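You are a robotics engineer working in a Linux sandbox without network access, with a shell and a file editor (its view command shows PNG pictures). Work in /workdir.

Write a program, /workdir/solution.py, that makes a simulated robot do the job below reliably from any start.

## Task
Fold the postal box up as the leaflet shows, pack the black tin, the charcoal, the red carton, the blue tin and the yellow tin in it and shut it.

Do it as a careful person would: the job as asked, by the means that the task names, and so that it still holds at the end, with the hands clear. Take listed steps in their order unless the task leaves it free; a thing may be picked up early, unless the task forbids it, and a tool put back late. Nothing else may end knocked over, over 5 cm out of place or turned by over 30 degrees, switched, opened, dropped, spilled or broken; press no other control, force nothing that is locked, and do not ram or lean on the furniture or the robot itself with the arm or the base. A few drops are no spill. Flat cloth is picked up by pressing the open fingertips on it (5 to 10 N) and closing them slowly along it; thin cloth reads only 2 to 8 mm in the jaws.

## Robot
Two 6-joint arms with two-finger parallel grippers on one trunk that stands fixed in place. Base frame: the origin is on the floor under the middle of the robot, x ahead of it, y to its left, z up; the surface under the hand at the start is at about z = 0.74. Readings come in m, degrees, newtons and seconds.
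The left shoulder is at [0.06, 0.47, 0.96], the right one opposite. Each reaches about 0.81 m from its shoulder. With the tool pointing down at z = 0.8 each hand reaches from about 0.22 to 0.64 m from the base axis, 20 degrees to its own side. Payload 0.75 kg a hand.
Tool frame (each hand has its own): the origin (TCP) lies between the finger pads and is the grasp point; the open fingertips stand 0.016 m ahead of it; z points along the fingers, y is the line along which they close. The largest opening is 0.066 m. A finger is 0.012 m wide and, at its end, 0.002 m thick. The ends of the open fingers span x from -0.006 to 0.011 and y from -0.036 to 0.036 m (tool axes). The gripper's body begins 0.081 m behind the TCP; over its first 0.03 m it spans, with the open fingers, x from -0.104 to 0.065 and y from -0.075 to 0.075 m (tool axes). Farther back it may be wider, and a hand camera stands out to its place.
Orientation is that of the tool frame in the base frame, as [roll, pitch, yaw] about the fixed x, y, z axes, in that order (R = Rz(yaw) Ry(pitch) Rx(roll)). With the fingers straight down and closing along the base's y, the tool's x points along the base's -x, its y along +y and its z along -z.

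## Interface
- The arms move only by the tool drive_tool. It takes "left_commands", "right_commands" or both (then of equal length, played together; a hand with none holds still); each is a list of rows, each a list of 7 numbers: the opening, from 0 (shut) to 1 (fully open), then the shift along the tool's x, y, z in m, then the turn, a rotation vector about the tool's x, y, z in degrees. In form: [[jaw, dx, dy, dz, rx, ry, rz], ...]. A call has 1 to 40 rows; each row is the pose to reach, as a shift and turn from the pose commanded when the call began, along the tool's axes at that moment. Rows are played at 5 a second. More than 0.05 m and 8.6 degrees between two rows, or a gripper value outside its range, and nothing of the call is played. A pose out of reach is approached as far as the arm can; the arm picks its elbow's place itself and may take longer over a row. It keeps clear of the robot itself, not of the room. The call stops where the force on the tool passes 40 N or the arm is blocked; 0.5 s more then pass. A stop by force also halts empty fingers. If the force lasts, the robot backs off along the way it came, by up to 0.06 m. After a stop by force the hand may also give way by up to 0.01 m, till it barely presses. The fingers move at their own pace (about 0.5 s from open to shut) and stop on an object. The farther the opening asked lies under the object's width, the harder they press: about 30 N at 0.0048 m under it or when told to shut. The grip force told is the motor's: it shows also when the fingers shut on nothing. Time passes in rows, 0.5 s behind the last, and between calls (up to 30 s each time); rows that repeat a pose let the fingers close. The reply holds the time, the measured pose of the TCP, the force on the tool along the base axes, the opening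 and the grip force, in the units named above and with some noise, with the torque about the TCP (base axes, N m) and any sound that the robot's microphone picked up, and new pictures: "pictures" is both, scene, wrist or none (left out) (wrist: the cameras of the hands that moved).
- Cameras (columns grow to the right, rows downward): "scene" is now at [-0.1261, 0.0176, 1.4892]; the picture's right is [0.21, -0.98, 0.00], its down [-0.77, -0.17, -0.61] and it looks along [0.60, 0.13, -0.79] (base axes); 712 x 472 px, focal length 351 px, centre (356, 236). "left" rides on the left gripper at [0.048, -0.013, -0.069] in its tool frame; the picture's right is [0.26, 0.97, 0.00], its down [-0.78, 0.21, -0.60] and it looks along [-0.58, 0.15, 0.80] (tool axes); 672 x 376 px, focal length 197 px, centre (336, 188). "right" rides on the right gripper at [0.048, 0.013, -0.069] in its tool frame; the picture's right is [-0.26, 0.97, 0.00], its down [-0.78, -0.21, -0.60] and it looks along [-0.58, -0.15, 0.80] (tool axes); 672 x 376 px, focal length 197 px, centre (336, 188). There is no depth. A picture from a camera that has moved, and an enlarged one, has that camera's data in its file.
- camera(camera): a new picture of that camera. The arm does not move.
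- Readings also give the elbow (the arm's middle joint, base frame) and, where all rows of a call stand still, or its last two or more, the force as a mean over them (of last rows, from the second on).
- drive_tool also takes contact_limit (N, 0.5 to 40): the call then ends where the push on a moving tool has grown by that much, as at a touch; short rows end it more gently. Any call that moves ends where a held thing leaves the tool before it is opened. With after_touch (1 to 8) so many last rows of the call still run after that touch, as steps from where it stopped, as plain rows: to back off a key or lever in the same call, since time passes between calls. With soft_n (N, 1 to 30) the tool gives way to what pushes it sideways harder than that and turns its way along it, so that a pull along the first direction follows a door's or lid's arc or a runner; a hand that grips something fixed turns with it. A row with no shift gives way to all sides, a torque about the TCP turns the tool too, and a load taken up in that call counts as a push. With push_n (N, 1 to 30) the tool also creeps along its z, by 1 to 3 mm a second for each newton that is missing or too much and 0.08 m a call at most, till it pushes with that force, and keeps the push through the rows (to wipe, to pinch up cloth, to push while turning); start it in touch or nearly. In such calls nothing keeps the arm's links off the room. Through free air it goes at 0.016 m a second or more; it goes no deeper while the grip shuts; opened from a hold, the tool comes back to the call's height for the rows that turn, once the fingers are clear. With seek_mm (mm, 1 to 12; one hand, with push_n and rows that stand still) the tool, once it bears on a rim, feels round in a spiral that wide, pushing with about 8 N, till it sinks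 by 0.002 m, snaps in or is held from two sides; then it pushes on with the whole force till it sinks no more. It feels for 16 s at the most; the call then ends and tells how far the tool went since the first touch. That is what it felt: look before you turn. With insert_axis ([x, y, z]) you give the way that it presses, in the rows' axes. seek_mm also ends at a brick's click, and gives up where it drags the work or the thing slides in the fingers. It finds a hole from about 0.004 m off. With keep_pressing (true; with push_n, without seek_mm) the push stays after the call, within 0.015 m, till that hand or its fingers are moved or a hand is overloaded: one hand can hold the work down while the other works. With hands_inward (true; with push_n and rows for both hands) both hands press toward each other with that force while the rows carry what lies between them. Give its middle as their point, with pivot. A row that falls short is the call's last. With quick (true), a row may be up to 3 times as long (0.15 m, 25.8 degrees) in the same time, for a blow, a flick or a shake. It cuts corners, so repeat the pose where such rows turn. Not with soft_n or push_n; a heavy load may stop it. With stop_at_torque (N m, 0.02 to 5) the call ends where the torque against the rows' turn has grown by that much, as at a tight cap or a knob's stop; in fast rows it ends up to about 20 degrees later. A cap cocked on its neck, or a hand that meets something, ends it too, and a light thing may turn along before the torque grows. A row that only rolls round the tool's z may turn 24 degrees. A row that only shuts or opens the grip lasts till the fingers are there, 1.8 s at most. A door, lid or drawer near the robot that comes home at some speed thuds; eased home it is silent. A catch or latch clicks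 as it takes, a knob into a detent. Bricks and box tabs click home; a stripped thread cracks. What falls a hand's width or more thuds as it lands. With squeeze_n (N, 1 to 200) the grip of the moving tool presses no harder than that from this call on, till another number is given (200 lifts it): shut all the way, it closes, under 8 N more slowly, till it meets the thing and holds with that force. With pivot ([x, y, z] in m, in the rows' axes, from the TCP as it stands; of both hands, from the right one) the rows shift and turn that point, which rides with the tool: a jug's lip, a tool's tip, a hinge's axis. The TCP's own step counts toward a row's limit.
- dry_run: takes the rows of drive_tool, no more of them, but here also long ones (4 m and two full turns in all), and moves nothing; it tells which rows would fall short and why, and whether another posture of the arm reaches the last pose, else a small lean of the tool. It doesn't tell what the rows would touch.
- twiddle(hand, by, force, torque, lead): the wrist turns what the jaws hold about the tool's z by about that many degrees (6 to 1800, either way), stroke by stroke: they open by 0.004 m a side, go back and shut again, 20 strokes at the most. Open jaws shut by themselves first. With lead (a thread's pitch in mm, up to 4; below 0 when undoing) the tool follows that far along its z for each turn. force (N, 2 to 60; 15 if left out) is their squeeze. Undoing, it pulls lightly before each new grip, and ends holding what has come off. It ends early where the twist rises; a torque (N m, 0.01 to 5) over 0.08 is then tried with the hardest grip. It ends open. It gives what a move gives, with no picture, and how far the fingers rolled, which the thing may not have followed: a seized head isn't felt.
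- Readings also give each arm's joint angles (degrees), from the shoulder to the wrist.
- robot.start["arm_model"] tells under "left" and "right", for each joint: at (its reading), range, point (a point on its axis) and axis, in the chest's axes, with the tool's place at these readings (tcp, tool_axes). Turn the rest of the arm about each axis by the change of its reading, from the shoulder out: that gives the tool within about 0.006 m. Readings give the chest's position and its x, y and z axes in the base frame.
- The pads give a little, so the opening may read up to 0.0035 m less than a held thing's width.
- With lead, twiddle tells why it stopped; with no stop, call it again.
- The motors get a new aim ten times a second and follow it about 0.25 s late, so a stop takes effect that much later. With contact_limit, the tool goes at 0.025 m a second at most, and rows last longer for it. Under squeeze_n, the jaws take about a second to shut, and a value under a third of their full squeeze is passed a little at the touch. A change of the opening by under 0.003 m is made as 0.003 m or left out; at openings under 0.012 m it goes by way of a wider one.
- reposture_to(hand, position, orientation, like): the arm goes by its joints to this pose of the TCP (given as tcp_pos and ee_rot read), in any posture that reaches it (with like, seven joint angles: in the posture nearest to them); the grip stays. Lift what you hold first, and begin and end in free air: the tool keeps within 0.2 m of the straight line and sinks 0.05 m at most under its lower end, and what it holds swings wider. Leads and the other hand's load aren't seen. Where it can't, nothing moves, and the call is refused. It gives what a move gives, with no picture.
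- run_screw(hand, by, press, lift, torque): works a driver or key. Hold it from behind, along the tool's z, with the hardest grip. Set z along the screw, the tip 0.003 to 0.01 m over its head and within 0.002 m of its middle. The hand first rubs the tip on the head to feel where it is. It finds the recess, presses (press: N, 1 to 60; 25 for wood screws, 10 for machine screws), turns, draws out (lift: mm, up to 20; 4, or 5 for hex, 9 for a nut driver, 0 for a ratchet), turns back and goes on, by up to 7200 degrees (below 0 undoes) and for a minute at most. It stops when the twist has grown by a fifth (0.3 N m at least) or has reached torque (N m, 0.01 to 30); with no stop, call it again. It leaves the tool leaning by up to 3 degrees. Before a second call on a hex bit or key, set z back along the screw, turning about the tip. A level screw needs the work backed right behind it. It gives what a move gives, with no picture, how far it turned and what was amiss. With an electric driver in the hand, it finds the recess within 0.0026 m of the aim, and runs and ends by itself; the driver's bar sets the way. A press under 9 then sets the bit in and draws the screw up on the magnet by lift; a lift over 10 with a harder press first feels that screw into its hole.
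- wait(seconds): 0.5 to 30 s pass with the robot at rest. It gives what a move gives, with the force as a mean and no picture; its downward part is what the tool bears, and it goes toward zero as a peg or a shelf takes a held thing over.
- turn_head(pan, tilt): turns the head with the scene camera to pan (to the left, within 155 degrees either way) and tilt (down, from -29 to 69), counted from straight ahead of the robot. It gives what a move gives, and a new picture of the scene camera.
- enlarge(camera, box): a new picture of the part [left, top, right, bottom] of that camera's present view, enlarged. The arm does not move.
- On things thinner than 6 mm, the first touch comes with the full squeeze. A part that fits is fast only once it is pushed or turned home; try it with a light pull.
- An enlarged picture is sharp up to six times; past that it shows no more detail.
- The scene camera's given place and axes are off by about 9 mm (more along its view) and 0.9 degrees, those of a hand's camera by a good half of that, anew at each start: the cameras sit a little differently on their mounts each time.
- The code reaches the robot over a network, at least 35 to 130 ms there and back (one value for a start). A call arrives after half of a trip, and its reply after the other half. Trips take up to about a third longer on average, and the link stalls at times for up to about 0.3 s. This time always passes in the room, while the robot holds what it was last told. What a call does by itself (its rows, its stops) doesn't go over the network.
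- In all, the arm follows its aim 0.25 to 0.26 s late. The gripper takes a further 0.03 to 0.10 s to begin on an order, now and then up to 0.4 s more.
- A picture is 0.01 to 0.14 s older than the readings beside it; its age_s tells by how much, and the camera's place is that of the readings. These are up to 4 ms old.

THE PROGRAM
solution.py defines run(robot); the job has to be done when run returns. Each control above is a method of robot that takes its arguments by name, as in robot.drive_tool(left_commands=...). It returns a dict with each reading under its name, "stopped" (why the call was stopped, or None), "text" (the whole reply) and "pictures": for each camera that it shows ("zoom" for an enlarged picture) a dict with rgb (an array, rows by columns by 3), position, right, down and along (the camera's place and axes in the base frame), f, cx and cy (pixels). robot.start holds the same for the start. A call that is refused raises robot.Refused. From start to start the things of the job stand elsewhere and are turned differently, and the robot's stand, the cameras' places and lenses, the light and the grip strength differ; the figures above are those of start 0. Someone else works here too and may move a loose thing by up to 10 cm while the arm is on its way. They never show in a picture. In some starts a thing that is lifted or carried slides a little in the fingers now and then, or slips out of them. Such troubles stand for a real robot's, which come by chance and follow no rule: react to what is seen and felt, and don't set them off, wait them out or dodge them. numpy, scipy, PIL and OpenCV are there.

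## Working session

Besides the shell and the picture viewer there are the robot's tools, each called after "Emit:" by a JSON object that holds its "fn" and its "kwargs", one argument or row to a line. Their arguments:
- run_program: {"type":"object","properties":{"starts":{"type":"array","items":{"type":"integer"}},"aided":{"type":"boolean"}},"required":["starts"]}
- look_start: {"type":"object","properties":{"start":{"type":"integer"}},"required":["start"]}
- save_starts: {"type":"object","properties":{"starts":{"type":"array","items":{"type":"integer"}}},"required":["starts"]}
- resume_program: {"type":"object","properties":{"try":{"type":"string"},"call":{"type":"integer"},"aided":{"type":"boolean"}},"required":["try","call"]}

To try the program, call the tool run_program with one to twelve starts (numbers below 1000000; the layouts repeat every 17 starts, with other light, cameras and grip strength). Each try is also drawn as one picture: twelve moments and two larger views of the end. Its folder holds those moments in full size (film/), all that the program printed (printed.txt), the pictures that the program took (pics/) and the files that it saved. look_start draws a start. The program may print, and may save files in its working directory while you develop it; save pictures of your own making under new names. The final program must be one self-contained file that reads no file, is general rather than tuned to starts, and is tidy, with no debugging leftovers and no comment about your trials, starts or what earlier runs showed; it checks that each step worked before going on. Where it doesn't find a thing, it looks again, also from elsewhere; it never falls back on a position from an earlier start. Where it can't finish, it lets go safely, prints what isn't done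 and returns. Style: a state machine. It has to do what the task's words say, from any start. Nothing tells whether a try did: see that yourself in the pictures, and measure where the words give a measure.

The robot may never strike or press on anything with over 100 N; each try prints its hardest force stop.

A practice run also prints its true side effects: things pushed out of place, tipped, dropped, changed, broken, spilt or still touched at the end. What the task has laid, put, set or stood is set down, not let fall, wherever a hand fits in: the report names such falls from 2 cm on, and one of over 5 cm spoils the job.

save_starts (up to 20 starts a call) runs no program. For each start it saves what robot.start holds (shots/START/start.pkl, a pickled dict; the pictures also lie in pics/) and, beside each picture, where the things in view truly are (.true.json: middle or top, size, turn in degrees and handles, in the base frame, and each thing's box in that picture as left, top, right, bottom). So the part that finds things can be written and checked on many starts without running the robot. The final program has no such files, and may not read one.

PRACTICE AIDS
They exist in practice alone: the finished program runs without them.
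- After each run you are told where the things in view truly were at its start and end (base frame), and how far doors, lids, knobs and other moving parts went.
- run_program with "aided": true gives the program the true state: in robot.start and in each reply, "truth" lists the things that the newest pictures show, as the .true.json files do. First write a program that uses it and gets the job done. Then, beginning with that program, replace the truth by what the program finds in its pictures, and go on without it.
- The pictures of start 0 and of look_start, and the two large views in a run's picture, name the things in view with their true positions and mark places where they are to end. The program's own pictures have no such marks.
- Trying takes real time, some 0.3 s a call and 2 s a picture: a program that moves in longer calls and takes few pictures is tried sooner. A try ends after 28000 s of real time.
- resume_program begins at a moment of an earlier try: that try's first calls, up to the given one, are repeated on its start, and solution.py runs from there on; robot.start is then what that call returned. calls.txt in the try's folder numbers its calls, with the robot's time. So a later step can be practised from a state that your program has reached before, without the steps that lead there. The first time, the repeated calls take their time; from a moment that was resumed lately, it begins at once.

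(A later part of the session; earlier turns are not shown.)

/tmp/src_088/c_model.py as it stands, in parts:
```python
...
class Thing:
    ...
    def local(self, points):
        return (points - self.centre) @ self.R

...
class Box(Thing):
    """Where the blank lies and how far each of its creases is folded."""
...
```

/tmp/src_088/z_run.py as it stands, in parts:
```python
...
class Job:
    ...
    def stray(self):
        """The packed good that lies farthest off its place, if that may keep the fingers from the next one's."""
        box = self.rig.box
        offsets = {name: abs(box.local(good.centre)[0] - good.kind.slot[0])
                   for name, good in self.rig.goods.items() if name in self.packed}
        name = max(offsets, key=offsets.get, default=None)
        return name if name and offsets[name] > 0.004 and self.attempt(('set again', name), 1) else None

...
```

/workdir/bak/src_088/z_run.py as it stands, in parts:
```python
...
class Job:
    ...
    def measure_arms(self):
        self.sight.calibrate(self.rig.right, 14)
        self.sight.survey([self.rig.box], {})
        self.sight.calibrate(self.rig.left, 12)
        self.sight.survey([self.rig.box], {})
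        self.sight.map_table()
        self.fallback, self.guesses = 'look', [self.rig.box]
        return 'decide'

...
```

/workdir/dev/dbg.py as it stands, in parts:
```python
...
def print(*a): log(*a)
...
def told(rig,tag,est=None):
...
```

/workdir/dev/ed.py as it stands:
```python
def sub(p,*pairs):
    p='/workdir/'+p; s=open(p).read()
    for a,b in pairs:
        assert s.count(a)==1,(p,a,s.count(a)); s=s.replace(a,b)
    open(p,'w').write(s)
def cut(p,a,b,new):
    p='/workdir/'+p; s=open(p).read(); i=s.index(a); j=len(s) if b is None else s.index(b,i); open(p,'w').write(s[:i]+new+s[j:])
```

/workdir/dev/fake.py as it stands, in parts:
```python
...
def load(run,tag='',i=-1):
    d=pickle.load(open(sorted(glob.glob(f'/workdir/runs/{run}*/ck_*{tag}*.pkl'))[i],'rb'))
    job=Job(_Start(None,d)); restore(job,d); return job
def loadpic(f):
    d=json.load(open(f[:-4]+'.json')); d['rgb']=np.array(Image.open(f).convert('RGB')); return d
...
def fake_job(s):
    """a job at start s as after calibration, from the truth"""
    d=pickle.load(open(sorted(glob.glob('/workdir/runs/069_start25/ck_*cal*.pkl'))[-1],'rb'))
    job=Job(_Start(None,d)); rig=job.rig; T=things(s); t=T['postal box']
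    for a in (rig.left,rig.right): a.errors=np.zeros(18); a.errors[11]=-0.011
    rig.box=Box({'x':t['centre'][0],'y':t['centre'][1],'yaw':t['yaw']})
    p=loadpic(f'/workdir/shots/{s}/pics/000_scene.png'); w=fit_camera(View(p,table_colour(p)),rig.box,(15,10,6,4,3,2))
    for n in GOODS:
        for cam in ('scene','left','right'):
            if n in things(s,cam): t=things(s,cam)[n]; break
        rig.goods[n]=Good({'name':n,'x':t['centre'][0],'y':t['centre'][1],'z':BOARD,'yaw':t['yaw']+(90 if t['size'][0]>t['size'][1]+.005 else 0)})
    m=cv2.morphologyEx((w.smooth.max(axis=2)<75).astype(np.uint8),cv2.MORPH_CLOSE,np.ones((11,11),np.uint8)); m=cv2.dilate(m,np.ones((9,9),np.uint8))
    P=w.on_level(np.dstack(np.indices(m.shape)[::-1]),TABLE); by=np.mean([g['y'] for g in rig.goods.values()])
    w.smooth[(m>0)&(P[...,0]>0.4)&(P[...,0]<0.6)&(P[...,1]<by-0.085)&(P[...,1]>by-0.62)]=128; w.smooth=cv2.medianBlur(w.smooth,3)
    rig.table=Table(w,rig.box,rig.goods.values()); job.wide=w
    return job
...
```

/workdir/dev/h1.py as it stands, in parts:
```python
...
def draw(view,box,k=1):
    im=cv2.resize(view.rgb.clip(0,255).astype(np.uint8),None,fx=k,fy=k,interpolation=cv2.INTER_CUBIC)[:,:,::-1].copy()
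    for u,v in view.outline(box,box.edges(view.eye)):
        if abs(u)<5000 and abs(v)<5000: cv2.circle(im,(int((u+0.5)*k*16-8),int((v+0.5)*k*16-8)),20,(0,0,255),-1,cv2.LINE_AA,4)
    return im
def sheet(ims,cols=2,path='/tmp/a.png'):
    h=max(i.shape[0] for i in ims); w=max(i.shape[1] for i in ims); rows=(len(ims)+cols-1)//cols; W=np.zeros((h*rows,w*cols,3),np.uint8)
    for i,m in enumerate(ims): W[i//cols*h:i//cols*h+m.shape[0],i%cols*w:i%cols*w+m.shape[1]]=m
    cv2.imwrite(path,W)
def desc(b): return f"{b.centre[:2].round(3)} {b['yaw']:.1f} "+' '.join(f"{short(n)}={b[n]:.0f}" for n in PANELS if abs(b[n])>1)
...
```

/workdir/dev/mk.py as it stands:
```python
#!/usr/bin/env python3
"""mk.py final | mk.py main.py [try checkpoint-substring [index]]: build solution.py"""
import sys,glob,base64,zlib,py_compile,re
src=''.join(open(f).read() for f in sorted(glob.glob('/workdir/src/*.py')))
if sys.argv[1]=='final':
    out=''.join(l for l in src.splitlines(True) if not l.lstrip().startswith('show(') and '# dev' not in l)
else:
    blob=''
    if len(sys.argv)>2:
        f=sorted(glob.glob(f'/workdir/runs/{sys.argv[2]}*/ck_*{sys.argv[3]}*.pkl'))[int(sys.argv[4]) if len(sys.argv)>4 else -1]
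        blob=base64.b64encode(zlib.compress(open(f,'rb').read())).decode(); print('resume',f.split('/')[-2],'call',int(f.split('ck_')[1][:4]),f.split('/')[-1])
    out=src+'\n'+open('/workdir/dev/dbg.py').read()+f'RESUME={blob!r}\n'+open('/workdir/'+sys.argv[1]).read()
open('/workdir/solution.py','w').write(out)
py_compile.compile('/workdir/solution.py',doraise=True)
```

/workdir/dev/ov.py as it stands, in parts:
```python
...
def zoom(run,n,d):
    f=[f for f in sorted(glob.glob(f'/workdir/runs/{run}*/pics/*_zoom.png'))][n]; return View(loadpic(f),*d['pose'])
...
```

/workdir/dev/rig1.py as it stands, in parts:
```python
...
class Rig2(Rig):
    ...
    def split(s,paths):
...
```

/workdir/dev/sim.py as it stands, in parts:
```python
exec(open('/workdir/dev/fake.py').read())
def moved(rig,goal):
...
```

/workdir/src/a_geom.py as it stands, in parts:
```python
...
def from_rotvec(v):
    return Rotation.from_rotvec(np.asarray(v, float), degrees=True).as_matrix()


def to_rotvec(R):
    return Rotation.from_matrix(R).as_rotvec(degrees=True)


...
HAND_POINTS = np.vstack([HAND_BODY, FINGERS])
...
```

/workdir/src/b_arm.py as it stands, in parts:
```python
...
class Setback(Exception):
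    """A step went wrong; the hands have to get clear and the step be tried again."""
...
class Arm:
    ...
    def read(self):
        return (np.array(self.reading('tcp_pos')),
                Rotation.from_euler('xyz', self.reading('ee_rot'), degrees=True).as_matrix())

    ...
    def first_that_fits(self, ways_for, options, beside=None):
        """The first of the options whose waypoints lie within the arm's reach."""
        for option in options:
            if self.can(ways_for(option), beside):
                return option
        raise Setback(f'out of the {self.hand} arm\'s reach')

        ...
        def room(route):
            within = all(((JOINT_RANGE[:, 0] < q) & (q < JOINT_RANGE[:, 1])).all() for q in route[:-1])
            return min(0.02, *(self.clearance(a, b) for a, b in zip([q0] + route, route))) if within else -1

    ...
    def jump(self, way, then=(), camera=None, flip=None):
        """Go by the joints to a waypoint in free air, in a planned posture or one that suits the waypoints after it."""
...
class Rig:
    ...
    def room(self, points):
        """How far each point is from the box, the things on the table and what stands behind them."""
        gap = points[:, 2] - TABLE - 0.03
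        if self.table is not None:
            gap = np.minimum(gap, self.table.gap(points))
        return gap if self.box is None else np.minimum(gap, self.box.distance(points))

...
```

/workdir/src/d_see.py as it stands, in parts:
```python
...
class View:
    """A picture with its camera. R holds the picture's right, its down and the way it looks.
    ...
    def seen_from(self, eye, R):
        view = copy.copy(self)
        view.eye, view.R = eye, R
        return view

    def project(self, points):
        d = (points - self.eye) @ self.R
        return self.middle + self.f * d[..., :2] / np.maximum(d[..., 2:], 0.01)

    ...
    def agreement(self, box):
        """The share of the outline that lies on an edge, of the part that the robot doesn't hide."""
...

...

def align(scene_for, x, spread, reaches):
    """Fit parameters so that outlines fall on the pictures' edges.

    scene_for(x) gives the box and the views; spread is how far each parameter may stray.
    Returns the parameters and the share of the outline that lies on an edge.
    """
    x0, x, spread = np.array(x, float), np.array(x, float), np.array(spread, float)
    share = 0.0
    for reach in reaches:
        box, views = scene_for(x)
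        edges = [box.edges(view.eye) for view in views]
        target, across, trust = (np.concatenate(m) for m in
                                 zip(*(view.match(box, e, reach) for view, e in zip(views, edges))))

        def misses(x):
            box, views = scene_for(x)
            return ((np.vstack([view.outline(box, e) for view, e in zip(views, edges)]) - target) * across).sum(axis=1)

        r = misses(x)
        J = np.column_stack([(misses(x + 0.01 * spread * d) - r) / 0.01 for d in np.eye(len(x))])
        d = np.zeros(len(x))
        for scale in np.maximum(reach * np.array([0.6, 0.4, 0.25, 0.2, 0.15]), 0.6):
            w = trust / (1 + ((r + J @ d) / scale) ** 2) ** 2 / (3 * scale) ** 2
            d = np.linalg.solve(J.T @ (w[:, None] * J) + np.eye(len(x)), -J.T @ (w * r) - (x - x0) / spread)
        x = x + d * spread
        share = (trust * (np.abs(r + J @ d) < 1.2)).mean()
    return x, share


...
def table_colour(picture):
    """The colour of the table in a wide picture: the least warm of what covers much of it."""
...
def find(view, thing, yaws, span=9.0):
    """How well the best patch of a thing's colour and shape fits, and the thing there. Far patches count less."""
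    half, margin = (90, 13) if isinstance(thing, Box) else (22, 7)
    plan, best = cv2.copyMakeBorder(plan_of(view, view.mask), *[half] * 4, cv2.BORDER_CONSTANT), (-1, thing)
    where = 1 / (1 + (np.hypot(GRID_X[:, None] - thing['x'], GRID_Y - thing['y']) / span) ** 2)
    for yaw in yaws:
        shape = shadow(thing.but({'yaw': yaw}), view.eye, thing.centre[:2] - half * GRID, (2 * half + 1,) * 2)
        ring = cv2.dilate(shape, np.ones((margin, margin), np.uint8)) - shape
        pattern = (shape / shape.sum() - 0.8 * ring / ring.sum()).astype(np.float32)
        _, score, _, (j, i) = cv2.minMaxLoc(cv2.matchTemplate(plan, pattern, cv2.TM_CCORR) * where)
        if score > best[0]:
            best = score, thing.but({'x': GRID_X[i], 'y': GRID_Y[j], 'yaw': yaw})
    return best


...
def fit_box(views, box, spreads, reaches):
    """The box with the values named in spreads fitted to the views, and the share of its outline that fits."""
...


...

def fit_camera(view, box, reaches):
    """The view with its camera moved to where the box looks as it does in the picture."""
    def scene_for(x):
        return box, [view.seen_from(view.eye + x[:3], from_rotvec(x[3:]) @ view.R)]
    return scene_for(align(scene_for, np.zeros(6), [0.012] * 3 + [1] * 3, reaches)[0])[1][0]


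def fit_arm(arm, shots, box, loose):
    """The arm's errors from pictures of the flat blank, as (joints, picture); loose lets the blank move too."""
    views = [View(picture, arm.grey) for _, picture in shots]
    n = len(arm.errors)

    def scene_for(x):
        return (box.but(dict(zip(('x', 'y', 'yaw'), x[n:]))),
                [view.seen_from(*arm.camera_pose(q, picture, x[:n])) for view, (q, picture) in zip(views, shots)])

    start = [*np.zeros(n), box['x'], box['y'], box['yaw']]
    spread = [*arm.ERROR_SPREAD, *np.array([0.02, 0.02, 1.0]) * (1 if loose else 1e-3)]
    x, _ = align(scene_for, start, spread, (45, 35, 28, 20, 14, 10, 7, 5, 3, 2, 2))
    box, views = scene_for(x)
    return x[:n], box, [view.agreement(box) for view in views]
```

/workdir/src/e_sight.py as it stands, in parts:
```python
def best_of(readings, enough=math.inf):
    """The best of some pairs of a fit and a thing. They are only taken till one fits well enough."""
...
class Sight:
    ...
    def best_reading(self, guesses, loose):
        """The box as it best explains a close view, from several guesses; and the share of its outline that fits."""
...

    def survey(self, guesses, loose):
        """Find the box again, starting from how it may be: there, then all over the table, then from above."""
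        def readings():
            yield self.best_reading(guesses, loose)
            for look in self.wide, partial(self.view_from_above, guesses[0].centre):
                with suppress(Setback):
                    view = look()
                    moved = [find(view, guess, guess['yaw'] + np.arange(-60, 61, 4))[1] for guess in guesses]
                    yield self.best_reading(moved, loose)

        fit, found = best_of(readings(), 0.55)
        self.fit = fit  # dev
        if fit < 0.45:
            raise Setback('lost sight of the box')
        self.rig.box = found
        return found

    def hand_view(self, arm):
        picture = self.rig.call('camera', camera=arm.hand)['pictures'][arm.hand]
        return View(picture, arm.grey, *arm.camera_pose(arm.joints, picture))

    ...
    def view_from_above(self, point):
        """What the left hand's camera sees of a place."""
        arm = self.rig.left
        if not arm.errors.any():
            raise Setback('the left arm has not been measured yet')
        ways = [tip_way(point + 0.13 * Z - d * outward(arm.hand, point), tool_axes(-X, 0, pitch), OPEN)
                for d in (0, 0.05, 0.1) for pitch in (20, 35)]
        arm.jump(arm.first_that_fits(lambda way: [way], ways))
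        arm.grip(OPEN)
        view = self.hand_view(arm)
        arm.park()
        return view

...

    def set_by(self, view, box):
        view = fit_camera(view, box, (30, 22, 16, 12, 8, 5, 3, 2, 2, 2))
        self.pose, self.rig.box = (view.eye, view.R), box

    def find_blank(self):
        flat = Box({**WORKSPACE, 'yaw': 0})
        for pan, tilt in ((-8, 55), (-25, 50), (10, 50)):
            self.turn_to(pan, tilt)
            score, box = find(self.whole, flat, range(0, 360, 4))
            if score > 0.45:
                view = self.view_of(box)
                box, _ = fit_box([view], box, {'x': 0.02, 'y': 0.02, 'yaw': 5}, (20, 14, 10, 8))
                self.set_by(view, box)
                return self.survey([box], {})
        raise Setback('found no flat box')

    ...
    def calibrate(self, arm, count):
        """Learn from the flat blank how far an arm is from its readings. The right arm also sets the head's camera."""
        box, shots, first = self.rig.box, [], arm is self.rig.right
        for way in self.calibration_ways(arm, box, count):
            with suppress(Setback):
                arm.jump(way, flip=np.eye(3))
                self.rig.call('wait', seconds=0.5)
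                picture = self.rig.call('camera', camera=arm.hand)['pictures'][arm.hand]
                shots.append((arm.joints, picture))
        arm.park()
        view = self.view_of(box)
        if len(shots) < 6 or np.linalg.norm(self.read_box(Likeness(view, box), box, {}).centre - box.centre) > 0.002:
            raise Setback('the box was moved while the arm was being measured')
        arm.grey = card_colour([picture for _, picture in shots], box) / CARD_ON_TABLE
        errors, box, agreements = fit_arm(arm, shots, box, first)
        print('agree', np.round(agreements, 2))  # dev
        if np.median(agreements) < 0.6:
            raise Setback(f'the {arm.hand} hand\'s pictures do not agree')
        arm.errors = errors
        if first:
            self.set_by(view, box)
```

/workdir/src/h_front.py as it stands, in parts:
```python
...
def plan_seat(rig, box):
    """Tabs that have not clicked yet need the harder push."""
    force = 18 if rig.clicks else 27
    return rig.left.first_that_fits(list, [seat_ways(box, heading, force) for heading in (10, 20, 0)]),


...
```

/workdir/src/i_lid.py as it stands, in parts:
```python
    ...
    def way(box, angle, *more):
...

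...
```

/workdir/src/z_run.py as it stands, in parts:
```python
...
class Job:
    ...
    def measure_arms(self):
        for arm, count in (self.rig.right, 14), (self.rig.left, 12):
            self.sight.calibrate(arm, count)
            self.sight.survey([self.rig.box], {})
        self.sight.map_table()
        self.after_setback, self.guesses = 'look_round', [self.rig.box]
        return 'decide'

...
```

View /tmp/a.png

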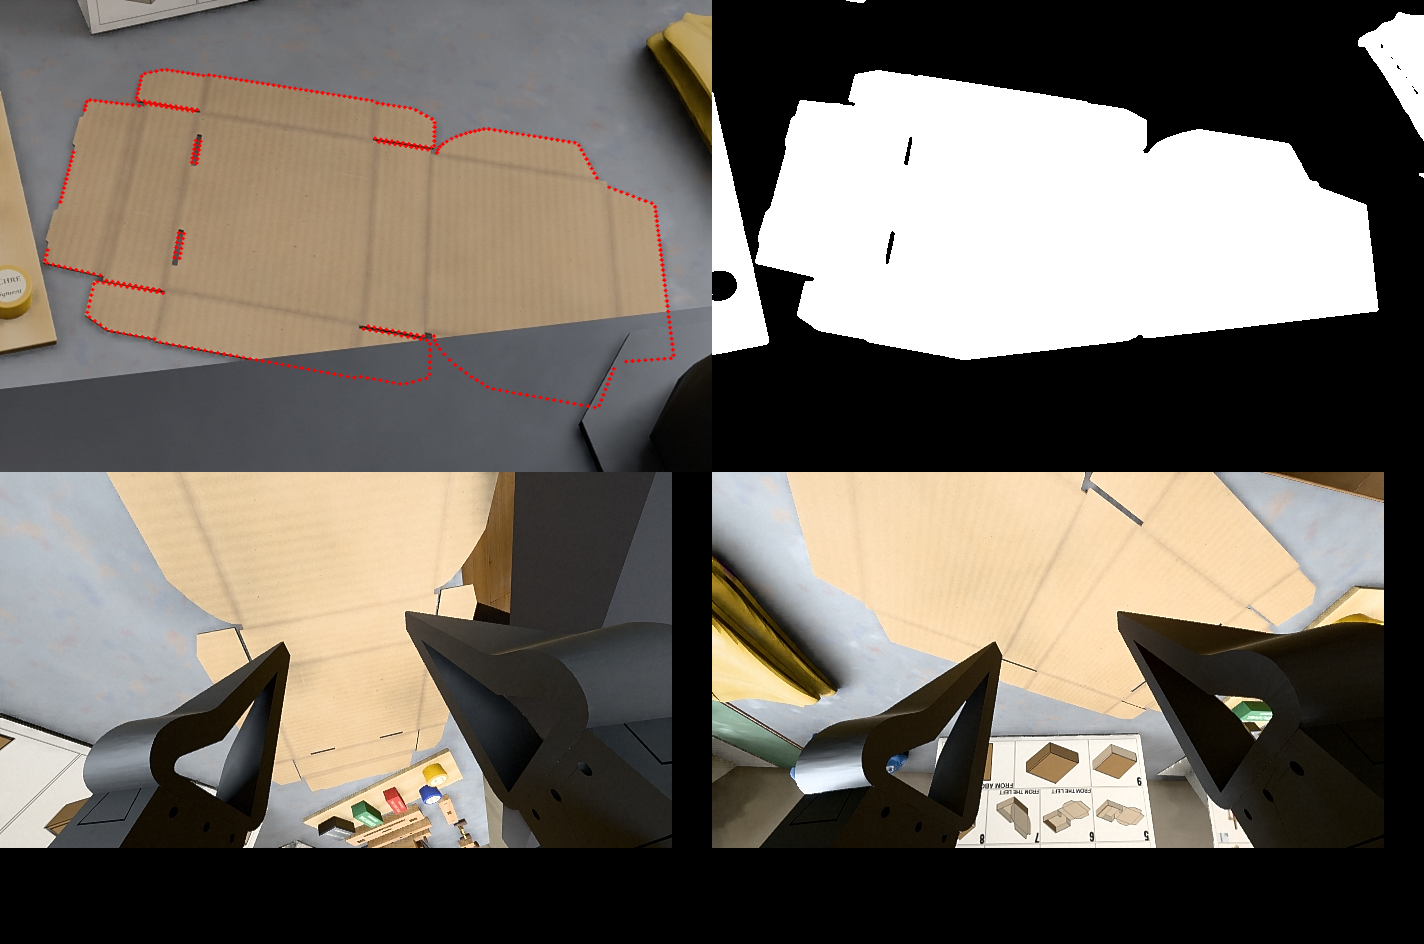

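```bash
cd /workdir && cat runs/089_start60/pics/00[6-9]_right.json | head -c 600; echo; head -12 runs/089_start60/calls.txt | cut -c1-400; cat > /tmp/t.py <<'EOF'
exec(open('/workdir/dev/h1.py').read())
for r in sorted(glob.glob('/workdir/runs/08[89]*')):
    job=load(r.split('/')[-1],'decide',0); rig=job.rig
    for a in (rig.right,rig.left):
        e=a.errors.copy(); e[6:9]*=1000; e[15:]*=1000; e[11]*=100
        print(r[-2:],a.hand[0],' '.join(f'{v:5.1f}' for v in e))
EOF
python3 /tmp/t.py
```

```text
{"position": [0.2363, -0.5684, 1.0314], "right": [0.2589, 0.9659, 0.0051], "down": [0.7876, -0.2142, 0.5777], "along": [0.5591, -0.1455, -0.8161], "f": 196.8, "cx": 336.0, "cy": 188.0, "age_s": 0.032}
1 1.8 s reposture_to
2 4.0 s reposture_to
3 5.2 s turn_head
4 5.5 s enlarge
5 5.7 s enlarge
6 5.8 s camera
7 6.0 s enlarge
8 6.2 s camera
9 8.7 s reposture_to
10 9.8 s wait
11 9.9 s camera
12 11.8 s reposture_to
40 r   0.4   0.3  -0.3  -2.5  -0.8   1.5  -1.4   1.6  -2.7  -0.2  -0.2  -0.9   0.5   0.2   0.1  -6.0  -7.0   4.1
40 l  -0.3  -0.2  -0.1   2.6   1.2  -5.7  13.1  -7.1  -0.5  -0.5   0.5  -0.9  -0.3   0.5   0.2  -4.2   0.0  -1.5
41 r  -0.3  -0.1   0.3   2.3  -1.9   1.3   0.8   1.4  -2.3  -0.0  -0.0  -1.1  -0.2  -0.4   0.1   1.4   1.1  -8.9
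41 l  -1.1  -0.1   0.6   2.5   1.7  -0.7   7.6  -4.6  -0.6  -0.2  -0.0  -1.0  -0.4   0.1   0.0  -5.4   3.7   3.4
44 r   0.1  -0.2   0.4   0.8  -0.8  -0.9   1.2   0.4  -2.1   0.0   0.0  -1.0   0.2  -0.7  -0.0   1.4   0.2   1.6
44 l  -0.7   0.0  -0.2   1.5   0.2   1.0  -3.4  -8.9  -0.8   0.0  -0.0  -1.3  -0.5  -0.0  -0.0 -11.1   4.4   3.1
47 r   0.2   0.5   0.3  -2.1  -0.3  -0.0  -0.8  -0.1  -2.4  -0.2  -0.8  -1.0  -0.1  -0.1  -0.0  -5.5   1.8   5.9
47 l   0.9   0.1  -0.4  -1.7   1.5   0.6   7.3 -13.2  -3.4   0.1   0.1  -1.1  -0.1  -0.4  -0.0  -5.4  -2.8   1.1
49 r   0.1  -0.2   0.1  -0.2   2.1   0.2  -1.7  -0.6  -2.8  -0.1   0.1  -1.1  -0.1   0.0   0.0   5.5  -2.7  -2.5
49 l   0.5   0.5  -0.5  -2.1   1.4   0.4  -9.2 -13.2  -1.8  -0.1  -0.0  -0.9  -0.3  -0.1  -0.0   1.0   0.4 -10.0
52 r  -0.1  -0.1  -0.1  -1.5   1.6  -1.6  -0.3   1.8  -2.6  -0.4   0.0  -0.9   0.3   0.5  -0.0  -3.1  -4.8   2.3
52 l   1.0   0.4  -0.0  -1.9   1.3   3.9   8.1 -11.6  -1.8   0.0  -0.2  -1.1   0.0   0.2  -0.2   0.7   1.4  -0.5
50 r   0.1   0.7  -0.1   2.1   0.2  -1.1   0.5   3.5  -3.2   0.0  -0.7  -1.1   0.7   0.2  -0.1  -2.6   2.0   4.6
50 l  -0.7   0.4  -0.8  -0.2   0.2  -2.3 -12.6  -6.7  -2.5   0.0   0.0  -1.2  -0.4   0.2   0.1  -2.6  -1.0   5.5
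51 r  -0.0   0.3   0.7  -0.3   1.1  -1.4   1.0   1.1  -1.6  -0.1  -0.6  -1.1   0.2  -0.1  -0.1  -5.8  -1.3   2.1
51 l  -0.5   0.1   0.3   2.4  -0.5   1.1  -2.2  -8.5  -2.2  -0.1  -0.3  -1.2  -0.0   0.3  -0.0  -2.2  -0.1   8.7
54 r  -0.6   0.0  -0.4   0.5  -1.1   2.9   3.1  -1.0  -3.0  -0.1   0.1  -1.0  -0.6   0.2   0.1   4.8  -2.4   0.3
54 l   0.2   0.3  -0.4   0.8   0.9  -1.5  18.5  -9.5  -3.1  -0.1  -0.2  -1.0  -0.0  -0.0   0.0  -1.4   4.7  -1.3
55 r  -0.2   0.2   0.3   1.4   0.3  -1.6   3.2   0.5  -2.5   0.1  -0.3  -1.0  -0.2   0.0  -0.1   3.9   7.1  -8.6
55 l  -0.4   0.4  -0.0   0.5   1.1   1.9  -0.0  -8.3  -1.0  -0.1  -0.1  -1.0  -0.4   0.1  -0.1   1.5  -3.0   2.6
56 r  -0.4   0.2   0.1   3.3  -0.0  -2.5   0.3  -0.1  -1.0   0.2  -0.1  -0.9  -0.4   0.1  -0.1  -0.4  -2.2   1.8
56 l  -1.2   0.1   0.0   2.0   0.4   0.6  -5.8  -6.0  -0.8  -0.1  -0.1  -1.4   0.2   0.1  -0.0   4.1  -3.4  -8.6
60 r  -0.5  -0.1   0.4   1.3   1.9   1.2   5.2  -0.5  -1.8   0.0  -0.1  -1.0  -0.0  -0.1   0.1   7.6  -3.1  -9.2
60 l   0.1   0.4  -0.7  -0.8   4.0   2.0  43.8 -20.6  -1.4  -0.4   0.3  -0.2  -0.2   0.2  -0.1  -0.6   3.4   8.8
63 r  -0.1  -0.4  -0.1   0.9   2.7   1.4   1.7   0.6  -3.1   0.1   0.4  -0.9   0.1   0.1   0.1   0.7  -1.3   1.9
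63 l   0.1  -0.1   0.2  -0.6  -2.2   0.6 -16.8  -8.9  -1.5  -0.1   0.0  -1.2   0.6   0.2  -0.0  -0.8  -2.2   4.1
76 r  -0.0  -0.3  -0.7  -0.2   0.7   1.2  -1.5  -3.4  -3.6  -0.2   0.6  -0.9   0.2  -0.2   0.0   6.4   3.9 -14.5
76 l  -0.1   0.3  -0.8   0.3   0.7   3.5  -1.7 -13.6  -2.4  -0.2   0.2  -0.6  -0.2   0.5  -0.1  -1.3  -0.7  -4.4
```

```bash
cd /workdir && cat > /tmp/t.py <<'EOF'
exec(open('/workdir/dev/h1.py').read())
job=load('089_start60','decide',0); rig=job.rig
z=sorted(glob.glob('/workdir/runs/089_start60/pics/*zoom.png'))
p=loadpic(z[1]); v0=View(p,job.sight.grey)
b0,_=fit_box([v0],Box({'x':.386,'y':-.241,'yaw':160}),{'x':.02,'y':.02,'yaw':5},(20,14,10,8)); v1=fit_camera(v0,b0,(30,22,16,12,8,5,3,2,2,2))
true=Box({'x':.359,'y':-.235,'yaw':161})
v2=fit_camera(v1,true,(30,22,16,12,8,5,3,2,2,2))
print('px shift',np.abs(v1.project(true.centre)-v1.project(b0.centre)),'agreement first',v1.agreement(b0),'after moving the box to its true place',v2.agreement(true))
ims=[]
for run,idx in (('089_start51',(20,21,23)),('089_start76',(16,))):
  cks=sorted(glob.glob(f'/workdir/runs/{run}/ck_*')); 
  for i in idx:
    job=load(run,'decide',i); n=int(cks[i].split('ck_')[1][:4])
    f=[f for f in sorted(glob.glob(f'/workdir/runs/{run}/pics/*zoom.png')) if int(f.split('/')[-1][:3])<=n][-1]
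    v=View(loadpic(f),job.sight.grey,*job.sight.pose); print(n,f[-14:],round(v.agreement(job.rig.box),2),desc(job.rig.box)); ims.append(draw(v,job.rig.box))
sheet(ims)
EOF
python3 /tmp/t.py
```

```text
px shift [ 0.597 27.083] agreement first 0.776116 after moving the box to its true place 0.7750789
391 s/390_zoom.png 0.18 [ 0.39  -0.106] 178.8 front=88 top=90 inner=90 back=41 lid=9 sideN=92 earNf=87 earNb=92 wingN=91 sideF=86 earFf=87 earFb=95
418 s/409_zoom.png 0.32 [ 0.39  -0.106] 179.0 front=88 top=90 inner=90 back=39 lid=9 sideN=92 earNf=87 earNb=92 wingN=91 sideF=86 earFf=87 earFb=95 wingF=91
460 s/460_zoom.png 0.28 [ 0.391 -0.105] 179.0 front=87 top=90 inner=90 back=38 lid=9 flap=75 sideN=93 earNf=87 earNb=92 wingN=91 sideF=87 earFf=87 earFb=95 wingF=91
328 s/317_zoom.png 0.07 [ 0.392 -0.131] 180.2 front=54 top=50 sideN=88 earNf=88 earNb=89 sideF=91 earFf=88 earFb=93
```

View /tmp/a.png

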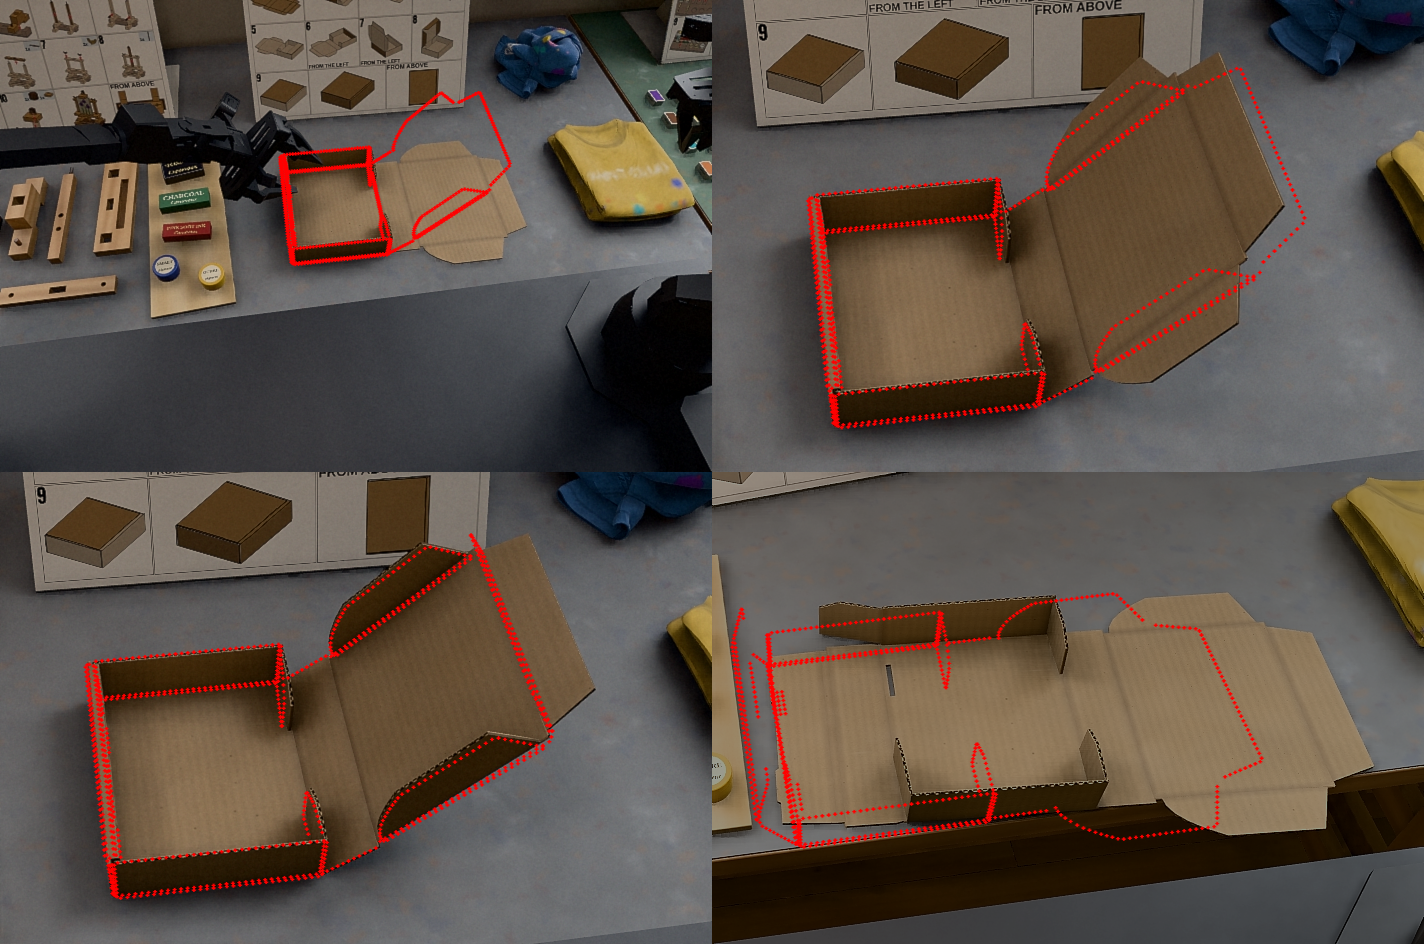

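```bash
cd /workdir && cat > /tmp/e.py <<'EOF'
exec(open('/workdir/dev/ed.py').read())
sub('src/d_see.py',("def align(scene_for, x, spread, reaches):","def align(scene_for, expected, spread, reaches, start=None):"),
 ("    scene_for(x) gives the box and the views; spread is how far each parameter may stray.\n","    scene_for(x) gives the box and the views; spread is how far each parameter may stray from the expected one.\n"),
 ("    x0, x, spread = np.array(x, float), np.array(x, float), np.array(spread, float)\n","    x0, x, spread = (np.array(v, float) for v in (expected, expected if start is None else start, spread))\n"),
 ("""        ring = cv2.dilate(shape, np.ones((margin, margin), np.uint8)) - shape
        pattern = (shape / shape.sum() - 0.8 * ring / ring.sum()).astype(np.float32)
""","""        ring = cv2.dilate(shape, np.ones((margin, margin), np.uint8)) - shape
        pattern = (shape / max(1, shape.sum()) - 0.8 * ring / max(1, ring.sum())).astype(np.float32)
"""))
cut('src/d_see.py','def fit_camera(','def fit_arm(','''def fit_camera(told, view, seen, box):
    """The view with its camera moved, as little from the told place as may be, so that what was seen is the box."""
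    def scene_for(x):
        return box, [view.seen_from(told.eye + x[:3], from_rotvec(x[3:]) @ told.R)]

    start = [*box(*seen.local(view.eye)) - told.eye, *to_rotvec(box.R @ seen.R.T @ view.R @ told.R.T)]
    x, _ = align(scene_for, np.zeros(6), [0.012] * 3 + [1] * 3, (30, 22, 16, 12, 8, 5, 3, 2, 2, 2), start)
    return scene_for(x)[1][0]


''')
sub('src/e_sight.py',("""    def set_by(self, view, box):
        view = fit_camera(view, box, (30, 22, 16, 12, 8, 5, 3, 2, 2, 2))
        self.pose, self.rig.box = (view.eye, view.R), box
""","""    def set_by(self, view, seen, box):
        \"\"\"Set the head's camera right by a blank whose true place is known.\"\"\"
        view = fit_camera(self.whole, view, seen, box)
        self.pose = view.eye, view.R
        print('   set by', seen.centre, box.centre, view.eye - self.whole.eye, to_rotvec(view.R @ self.whole.R.T))  # dev
        if np.linalg.norm(self.survey([box], {}).centre - box.centre) > 0.002:
            raise Setback('the head\\'s pictures do not agree')
"""),
 ("""                self.set_by(view, box)
                return self.survey([box], {})
""","""                self.set_by(view, box, box)
                return
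"""),
 ("""        errors, box, agreements = fit_arm(arm, shots, box, first)
""","""        errors, fitted, agreements = fit_arm(arm, shots, box, first)
"""),
 ("""            self.set_by(view, box)
""","""            self.set_by(view, box, fitted)
"""),
 ("""        arm.jump(arm.first_that_fits(lambda way: [way], ways))
""","""        ways = [way for way in ways if self.rig.room(way.p + HAND_POINTS @ way.R.T).min() > 0.02]
        arm.jump(arm.first_that_fits(lambda way: [way], ways))
"""))
cut('src/e_sight.py','    def survey(','    def hand_view(','''    def survey(self, guesses, loose):
        """Find the box again, starting from how it may be: there, then all over the table, then from above."""
        fit, found = self.best_reading(guesses, loose)
        for look, enough in (self.wide, 0.55), (partial(self.view_from_above, guesses[0].centre), 0.38):
            with suppress(Setback):
                if fit < enough:
                    view = look()
                    moved = [find(view, guess, guess['yaw'] + np.arange(-60, 61, 4))[1] for guess in guesses]
                    fit, found = best_of([(fit, found), self.best_reading(moved, loose)])
        self.fit = fit  # dev
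        if fit < 0.35:
            raise Setback('lost sight of the box')
        self.rig.box = found
        return found

''')
sub('src/z_run.py',("""        for arm, count in (self.rig.right, 14), (self.rig.left, 12):
            self.sight.calibrate(arm, count)
            self.sight.survey([self.rig.box], {})
""","""        self.sight.calibrate(self.rig.right, 14)
        self.sight.calibrate(self.rig.left, 12)
"""))
sub('src/h_front.py',("force = 18 if","force = 20 if"))
sub('dev/fake.py',("w=fit_camera(View(p,table_colour(p)),rig.box,(15,10,6,4,3,2))","w=View(p,table_colour(p)); w=fit_camera(w,w,rig.box,rig.box)"))
EOF
python3 /tmp/e.py && python3 dev/mk.py final && python3 dev/lint.py; echo 'def run(robot): drive(robot,stop="bend",most=2)' > dev/first.py; python3 dev/mk.py dev/first.py
```

```text
once only: []
frame 643 {'name'}
undefined: set()
long: [] lines 2527
```

Emit:
{"fn": "run_program", "kwargs": {
  "starts": [60],
  "aided": true
}}

```text
start 60: the program ran to its end; ended at 111 s after 107 calls; force stops 0; side effects: none; picture: runs/090_start60/film.png
truly, at the start (base frame, m): postal box middle [0.359, -0.235, 0.741], turned 161.0 degrees; black tin middle [0.529, 0.053, 0.758], turned -78.0 degrees; postal box inside top [0.358, -0.236, 0.743], turned 161.0 degrees; charcoal middle [0.454, 0.047, 0.758], turned -86.0 degrees; red carton middle [0.389, 0.041, 0.757], turned -92.0 degrees; blue tin middle [0.322, 0.072, 0.758], turned -85.0 degrees; yellow tin middle [0.298, -0.001, 0.758], turned -85.0 degrees; postal box left side middle [0.473, -0.274, 0.741], turned to 0.0 degrees (shut 90.0, open 0.0); postal box left front ear middle [0.508, -0.173, 0.741], turned to -0.0 degrees (shut 90.0, open 0.0); postal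 box left back ear middle [0.438, -0.373, 0.741], turned to 0.0 degrees (shut 90.0, open 0.0); postal box front wall middle [0.393, -0.135, 0.741], turned to -0.0 degrees (shut 90.0, open 0.0); postal box back wall middle [0.324, -0.335, 0.741], turned to -0.0 degrees (shut 90.0, open 0.0); postal box wall top middle [0.402, -0.109, 0.741], turned to -0.0 degrees (shut 90.0, open 0.0); box leaflet middle [0.714, -0.298, 0.873], turned -81.0 degrees; postal box inner wall middle [0.411, -0.083, 0.741], turned to -0.0 degrees (shut 90.0, open 0.0); postal box left lid wing middle [0.394, -0.469, 0.741], turned to 0.0 degrees (shut 90.0, open 0.0)
truly, at the end (base frame, m): postal box middle [0.358, -0.234, 0.741], turned 162.0 degrees; black tin middle [0.529, 0.053, 0.758], turned -78.0 degrees; postal box inside top [0.357, -0.235, 0.743], turned 162.0 degrees; charcoal middle [0.454, 0.047, 0.758], turned -86.0 degrees; red carton middle [0.389, 0.041, 0.757], turned -92.0 degrees; blue tin middle [0.322, 0.072, 0.758], turned -85.0 degrees; yellow tin middle [0.298, -0.001, 0.758], turned -85.0 degrees; wing nut middle [0.285, 0.442, 0.749], turned -90.0 degrees; wing nut middle [0.285, 0.508, 0.749], turned -90.0 degrees; ledge peg middle [0.284, 0.39, 0.747], turned -90.0 degrees; postal box lid flap middle [0.263, -0.521, 0.741], turned to -0.0 degrees (shut 90.0, open 0.0); ledge peg middle [0.284, 0.56, 0.747], turned -90.0 degrees; weighted easel sole middle [0.435, 0.475, 0.754], turned -90.0 degrees; postal box lid middle [0.293, -0.429, 0.741], turned to -0.0 degrees (shut 90.0, open 0.0); folded yellow painting shirt middle [0.41, -0.725, 0.771], turned -89.0 degrees; postal box left lid wing middle [0.397, -0.467, 0.742], turned to 0.0 degrees (shut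 90.0, open 0.0)
truly, parts that move: postal box left side turns from 90 (shut) to 0 (open) degrees: 0 at the start, -0.1 to 0.3 on the way, 0.3 at the end; postal box left front ear turns from 90 (shut) to 0 (open) degrees: -0 at the start, -0 to -0 on the way, 0 at the end; postal box left back ear turns from 90 (shut) to 0 (open) degrees: 0 at the start, 0 to 57.1 on the way, 29.6 at the end; postal box front wall turns from 90 (shut) to 0 (open) degrees: -0 at the start, -0 to -0 on the way, -0 at the end; postal box back wall turns from 90 (shut) to 0 (open) degrees: -0 at the start, -0 to 0.2 on the way, 0 at the end; postal box wall top turns from 90 (shut) to 0 (open) degrees: -0 at the start, -0 to -0 on the way, -0 at the end; postal box inner wall turns from 90 (shut) to 0 (open) degrees: -0 at the start, -0 to -0 on the way, -0 at the end; postal box left lid wing turns from 90 (shut) to 0 (open) degrees: 0 at the start, 0 to 0 on the way, 0 at the end
halted bend the far side
calls 107 t=111 last: bend the far side; again: {}
```

```bash
cd /workdir && sed -E 's/ +/ /g' runs/090_start60/log.txt | grep -vE 'fits|err \[.*tilt' | cut -c1-170 | head -20
```

```text
 set by [ 0.3862 -0.2412 0.74 ] [ 0.3862 -0.2412 0.74 ] [ 0.0273 0.0022 -0.0039] [-0.1953 1.0338 -0.4629]
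[5] survey 0.78 t=5.2 true [0.359, -0.235] 161, est [ 0.386 -0.241] 160.0
agree [0.88 0.92 0.86 0.9 0.91 0.92 0.88 0.93 0.88 0.79 0.91 0.97 0.92 0.93]
 set by [ 0.3862 -0.2412 0.74 ] [ 0.3527 -0.2381 0.74 ] [-0.0086 -0.0002 -0.0043] [-0.3558 1.1014 0.427 ]
[53] survey 0.77 t=46.8 true [0.359, -0.235] 161, est [ 0.353 -0.238] 161.0
agree [0.94 0.85 0.94 0.79 0.95 0.88 0.81 0.9 0.8 0.91 0.92 0.83]
[94] == fold lift the back ear of the far side
 landed [-0.8 0. -3.3] r err [0. 0. 0.] [0. 0. 0.] F [-2.6, 0.3, 13.0] w 0.0655 0.1
 level [ 0.9 66.8 -1.9] r err [-1.2 -0.4 0.5] [-0.5 -0.1 0. ] F [12.1, 5.7, 8.5] w 0.0659 0.1
 closed r err [-2. -1.5 -0. ] [-0.4 0.3 -0.1] F [-3.5, -1.8, 22.4] w 0.0611 9.1
 up r err [-2. -2.2 -0.1] [ 0.8 0.6 -1. ] F [-4.3, -8.5, 27.4] w 0.0567 9.7
[107] survey 0.77 t=111.3 true [0.358, -0.234] 162, est [ 0.352 -0.237] 161.8, earFb=/34
halted bend the far side
calls 107 t=111 last: bend the far side; again: {}
```

```bash
cd /workdir && python3 dev/mk.py final && python3 dev/lint.py; wc -l solution.py; ls
```

```text
once only: []
frame 643 {'name'}
undefined: set()
long: [] lines 2527
2527 solution.py
__pycache__
bak
dev
pics
runs
shots
solution.py
src
start0
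```

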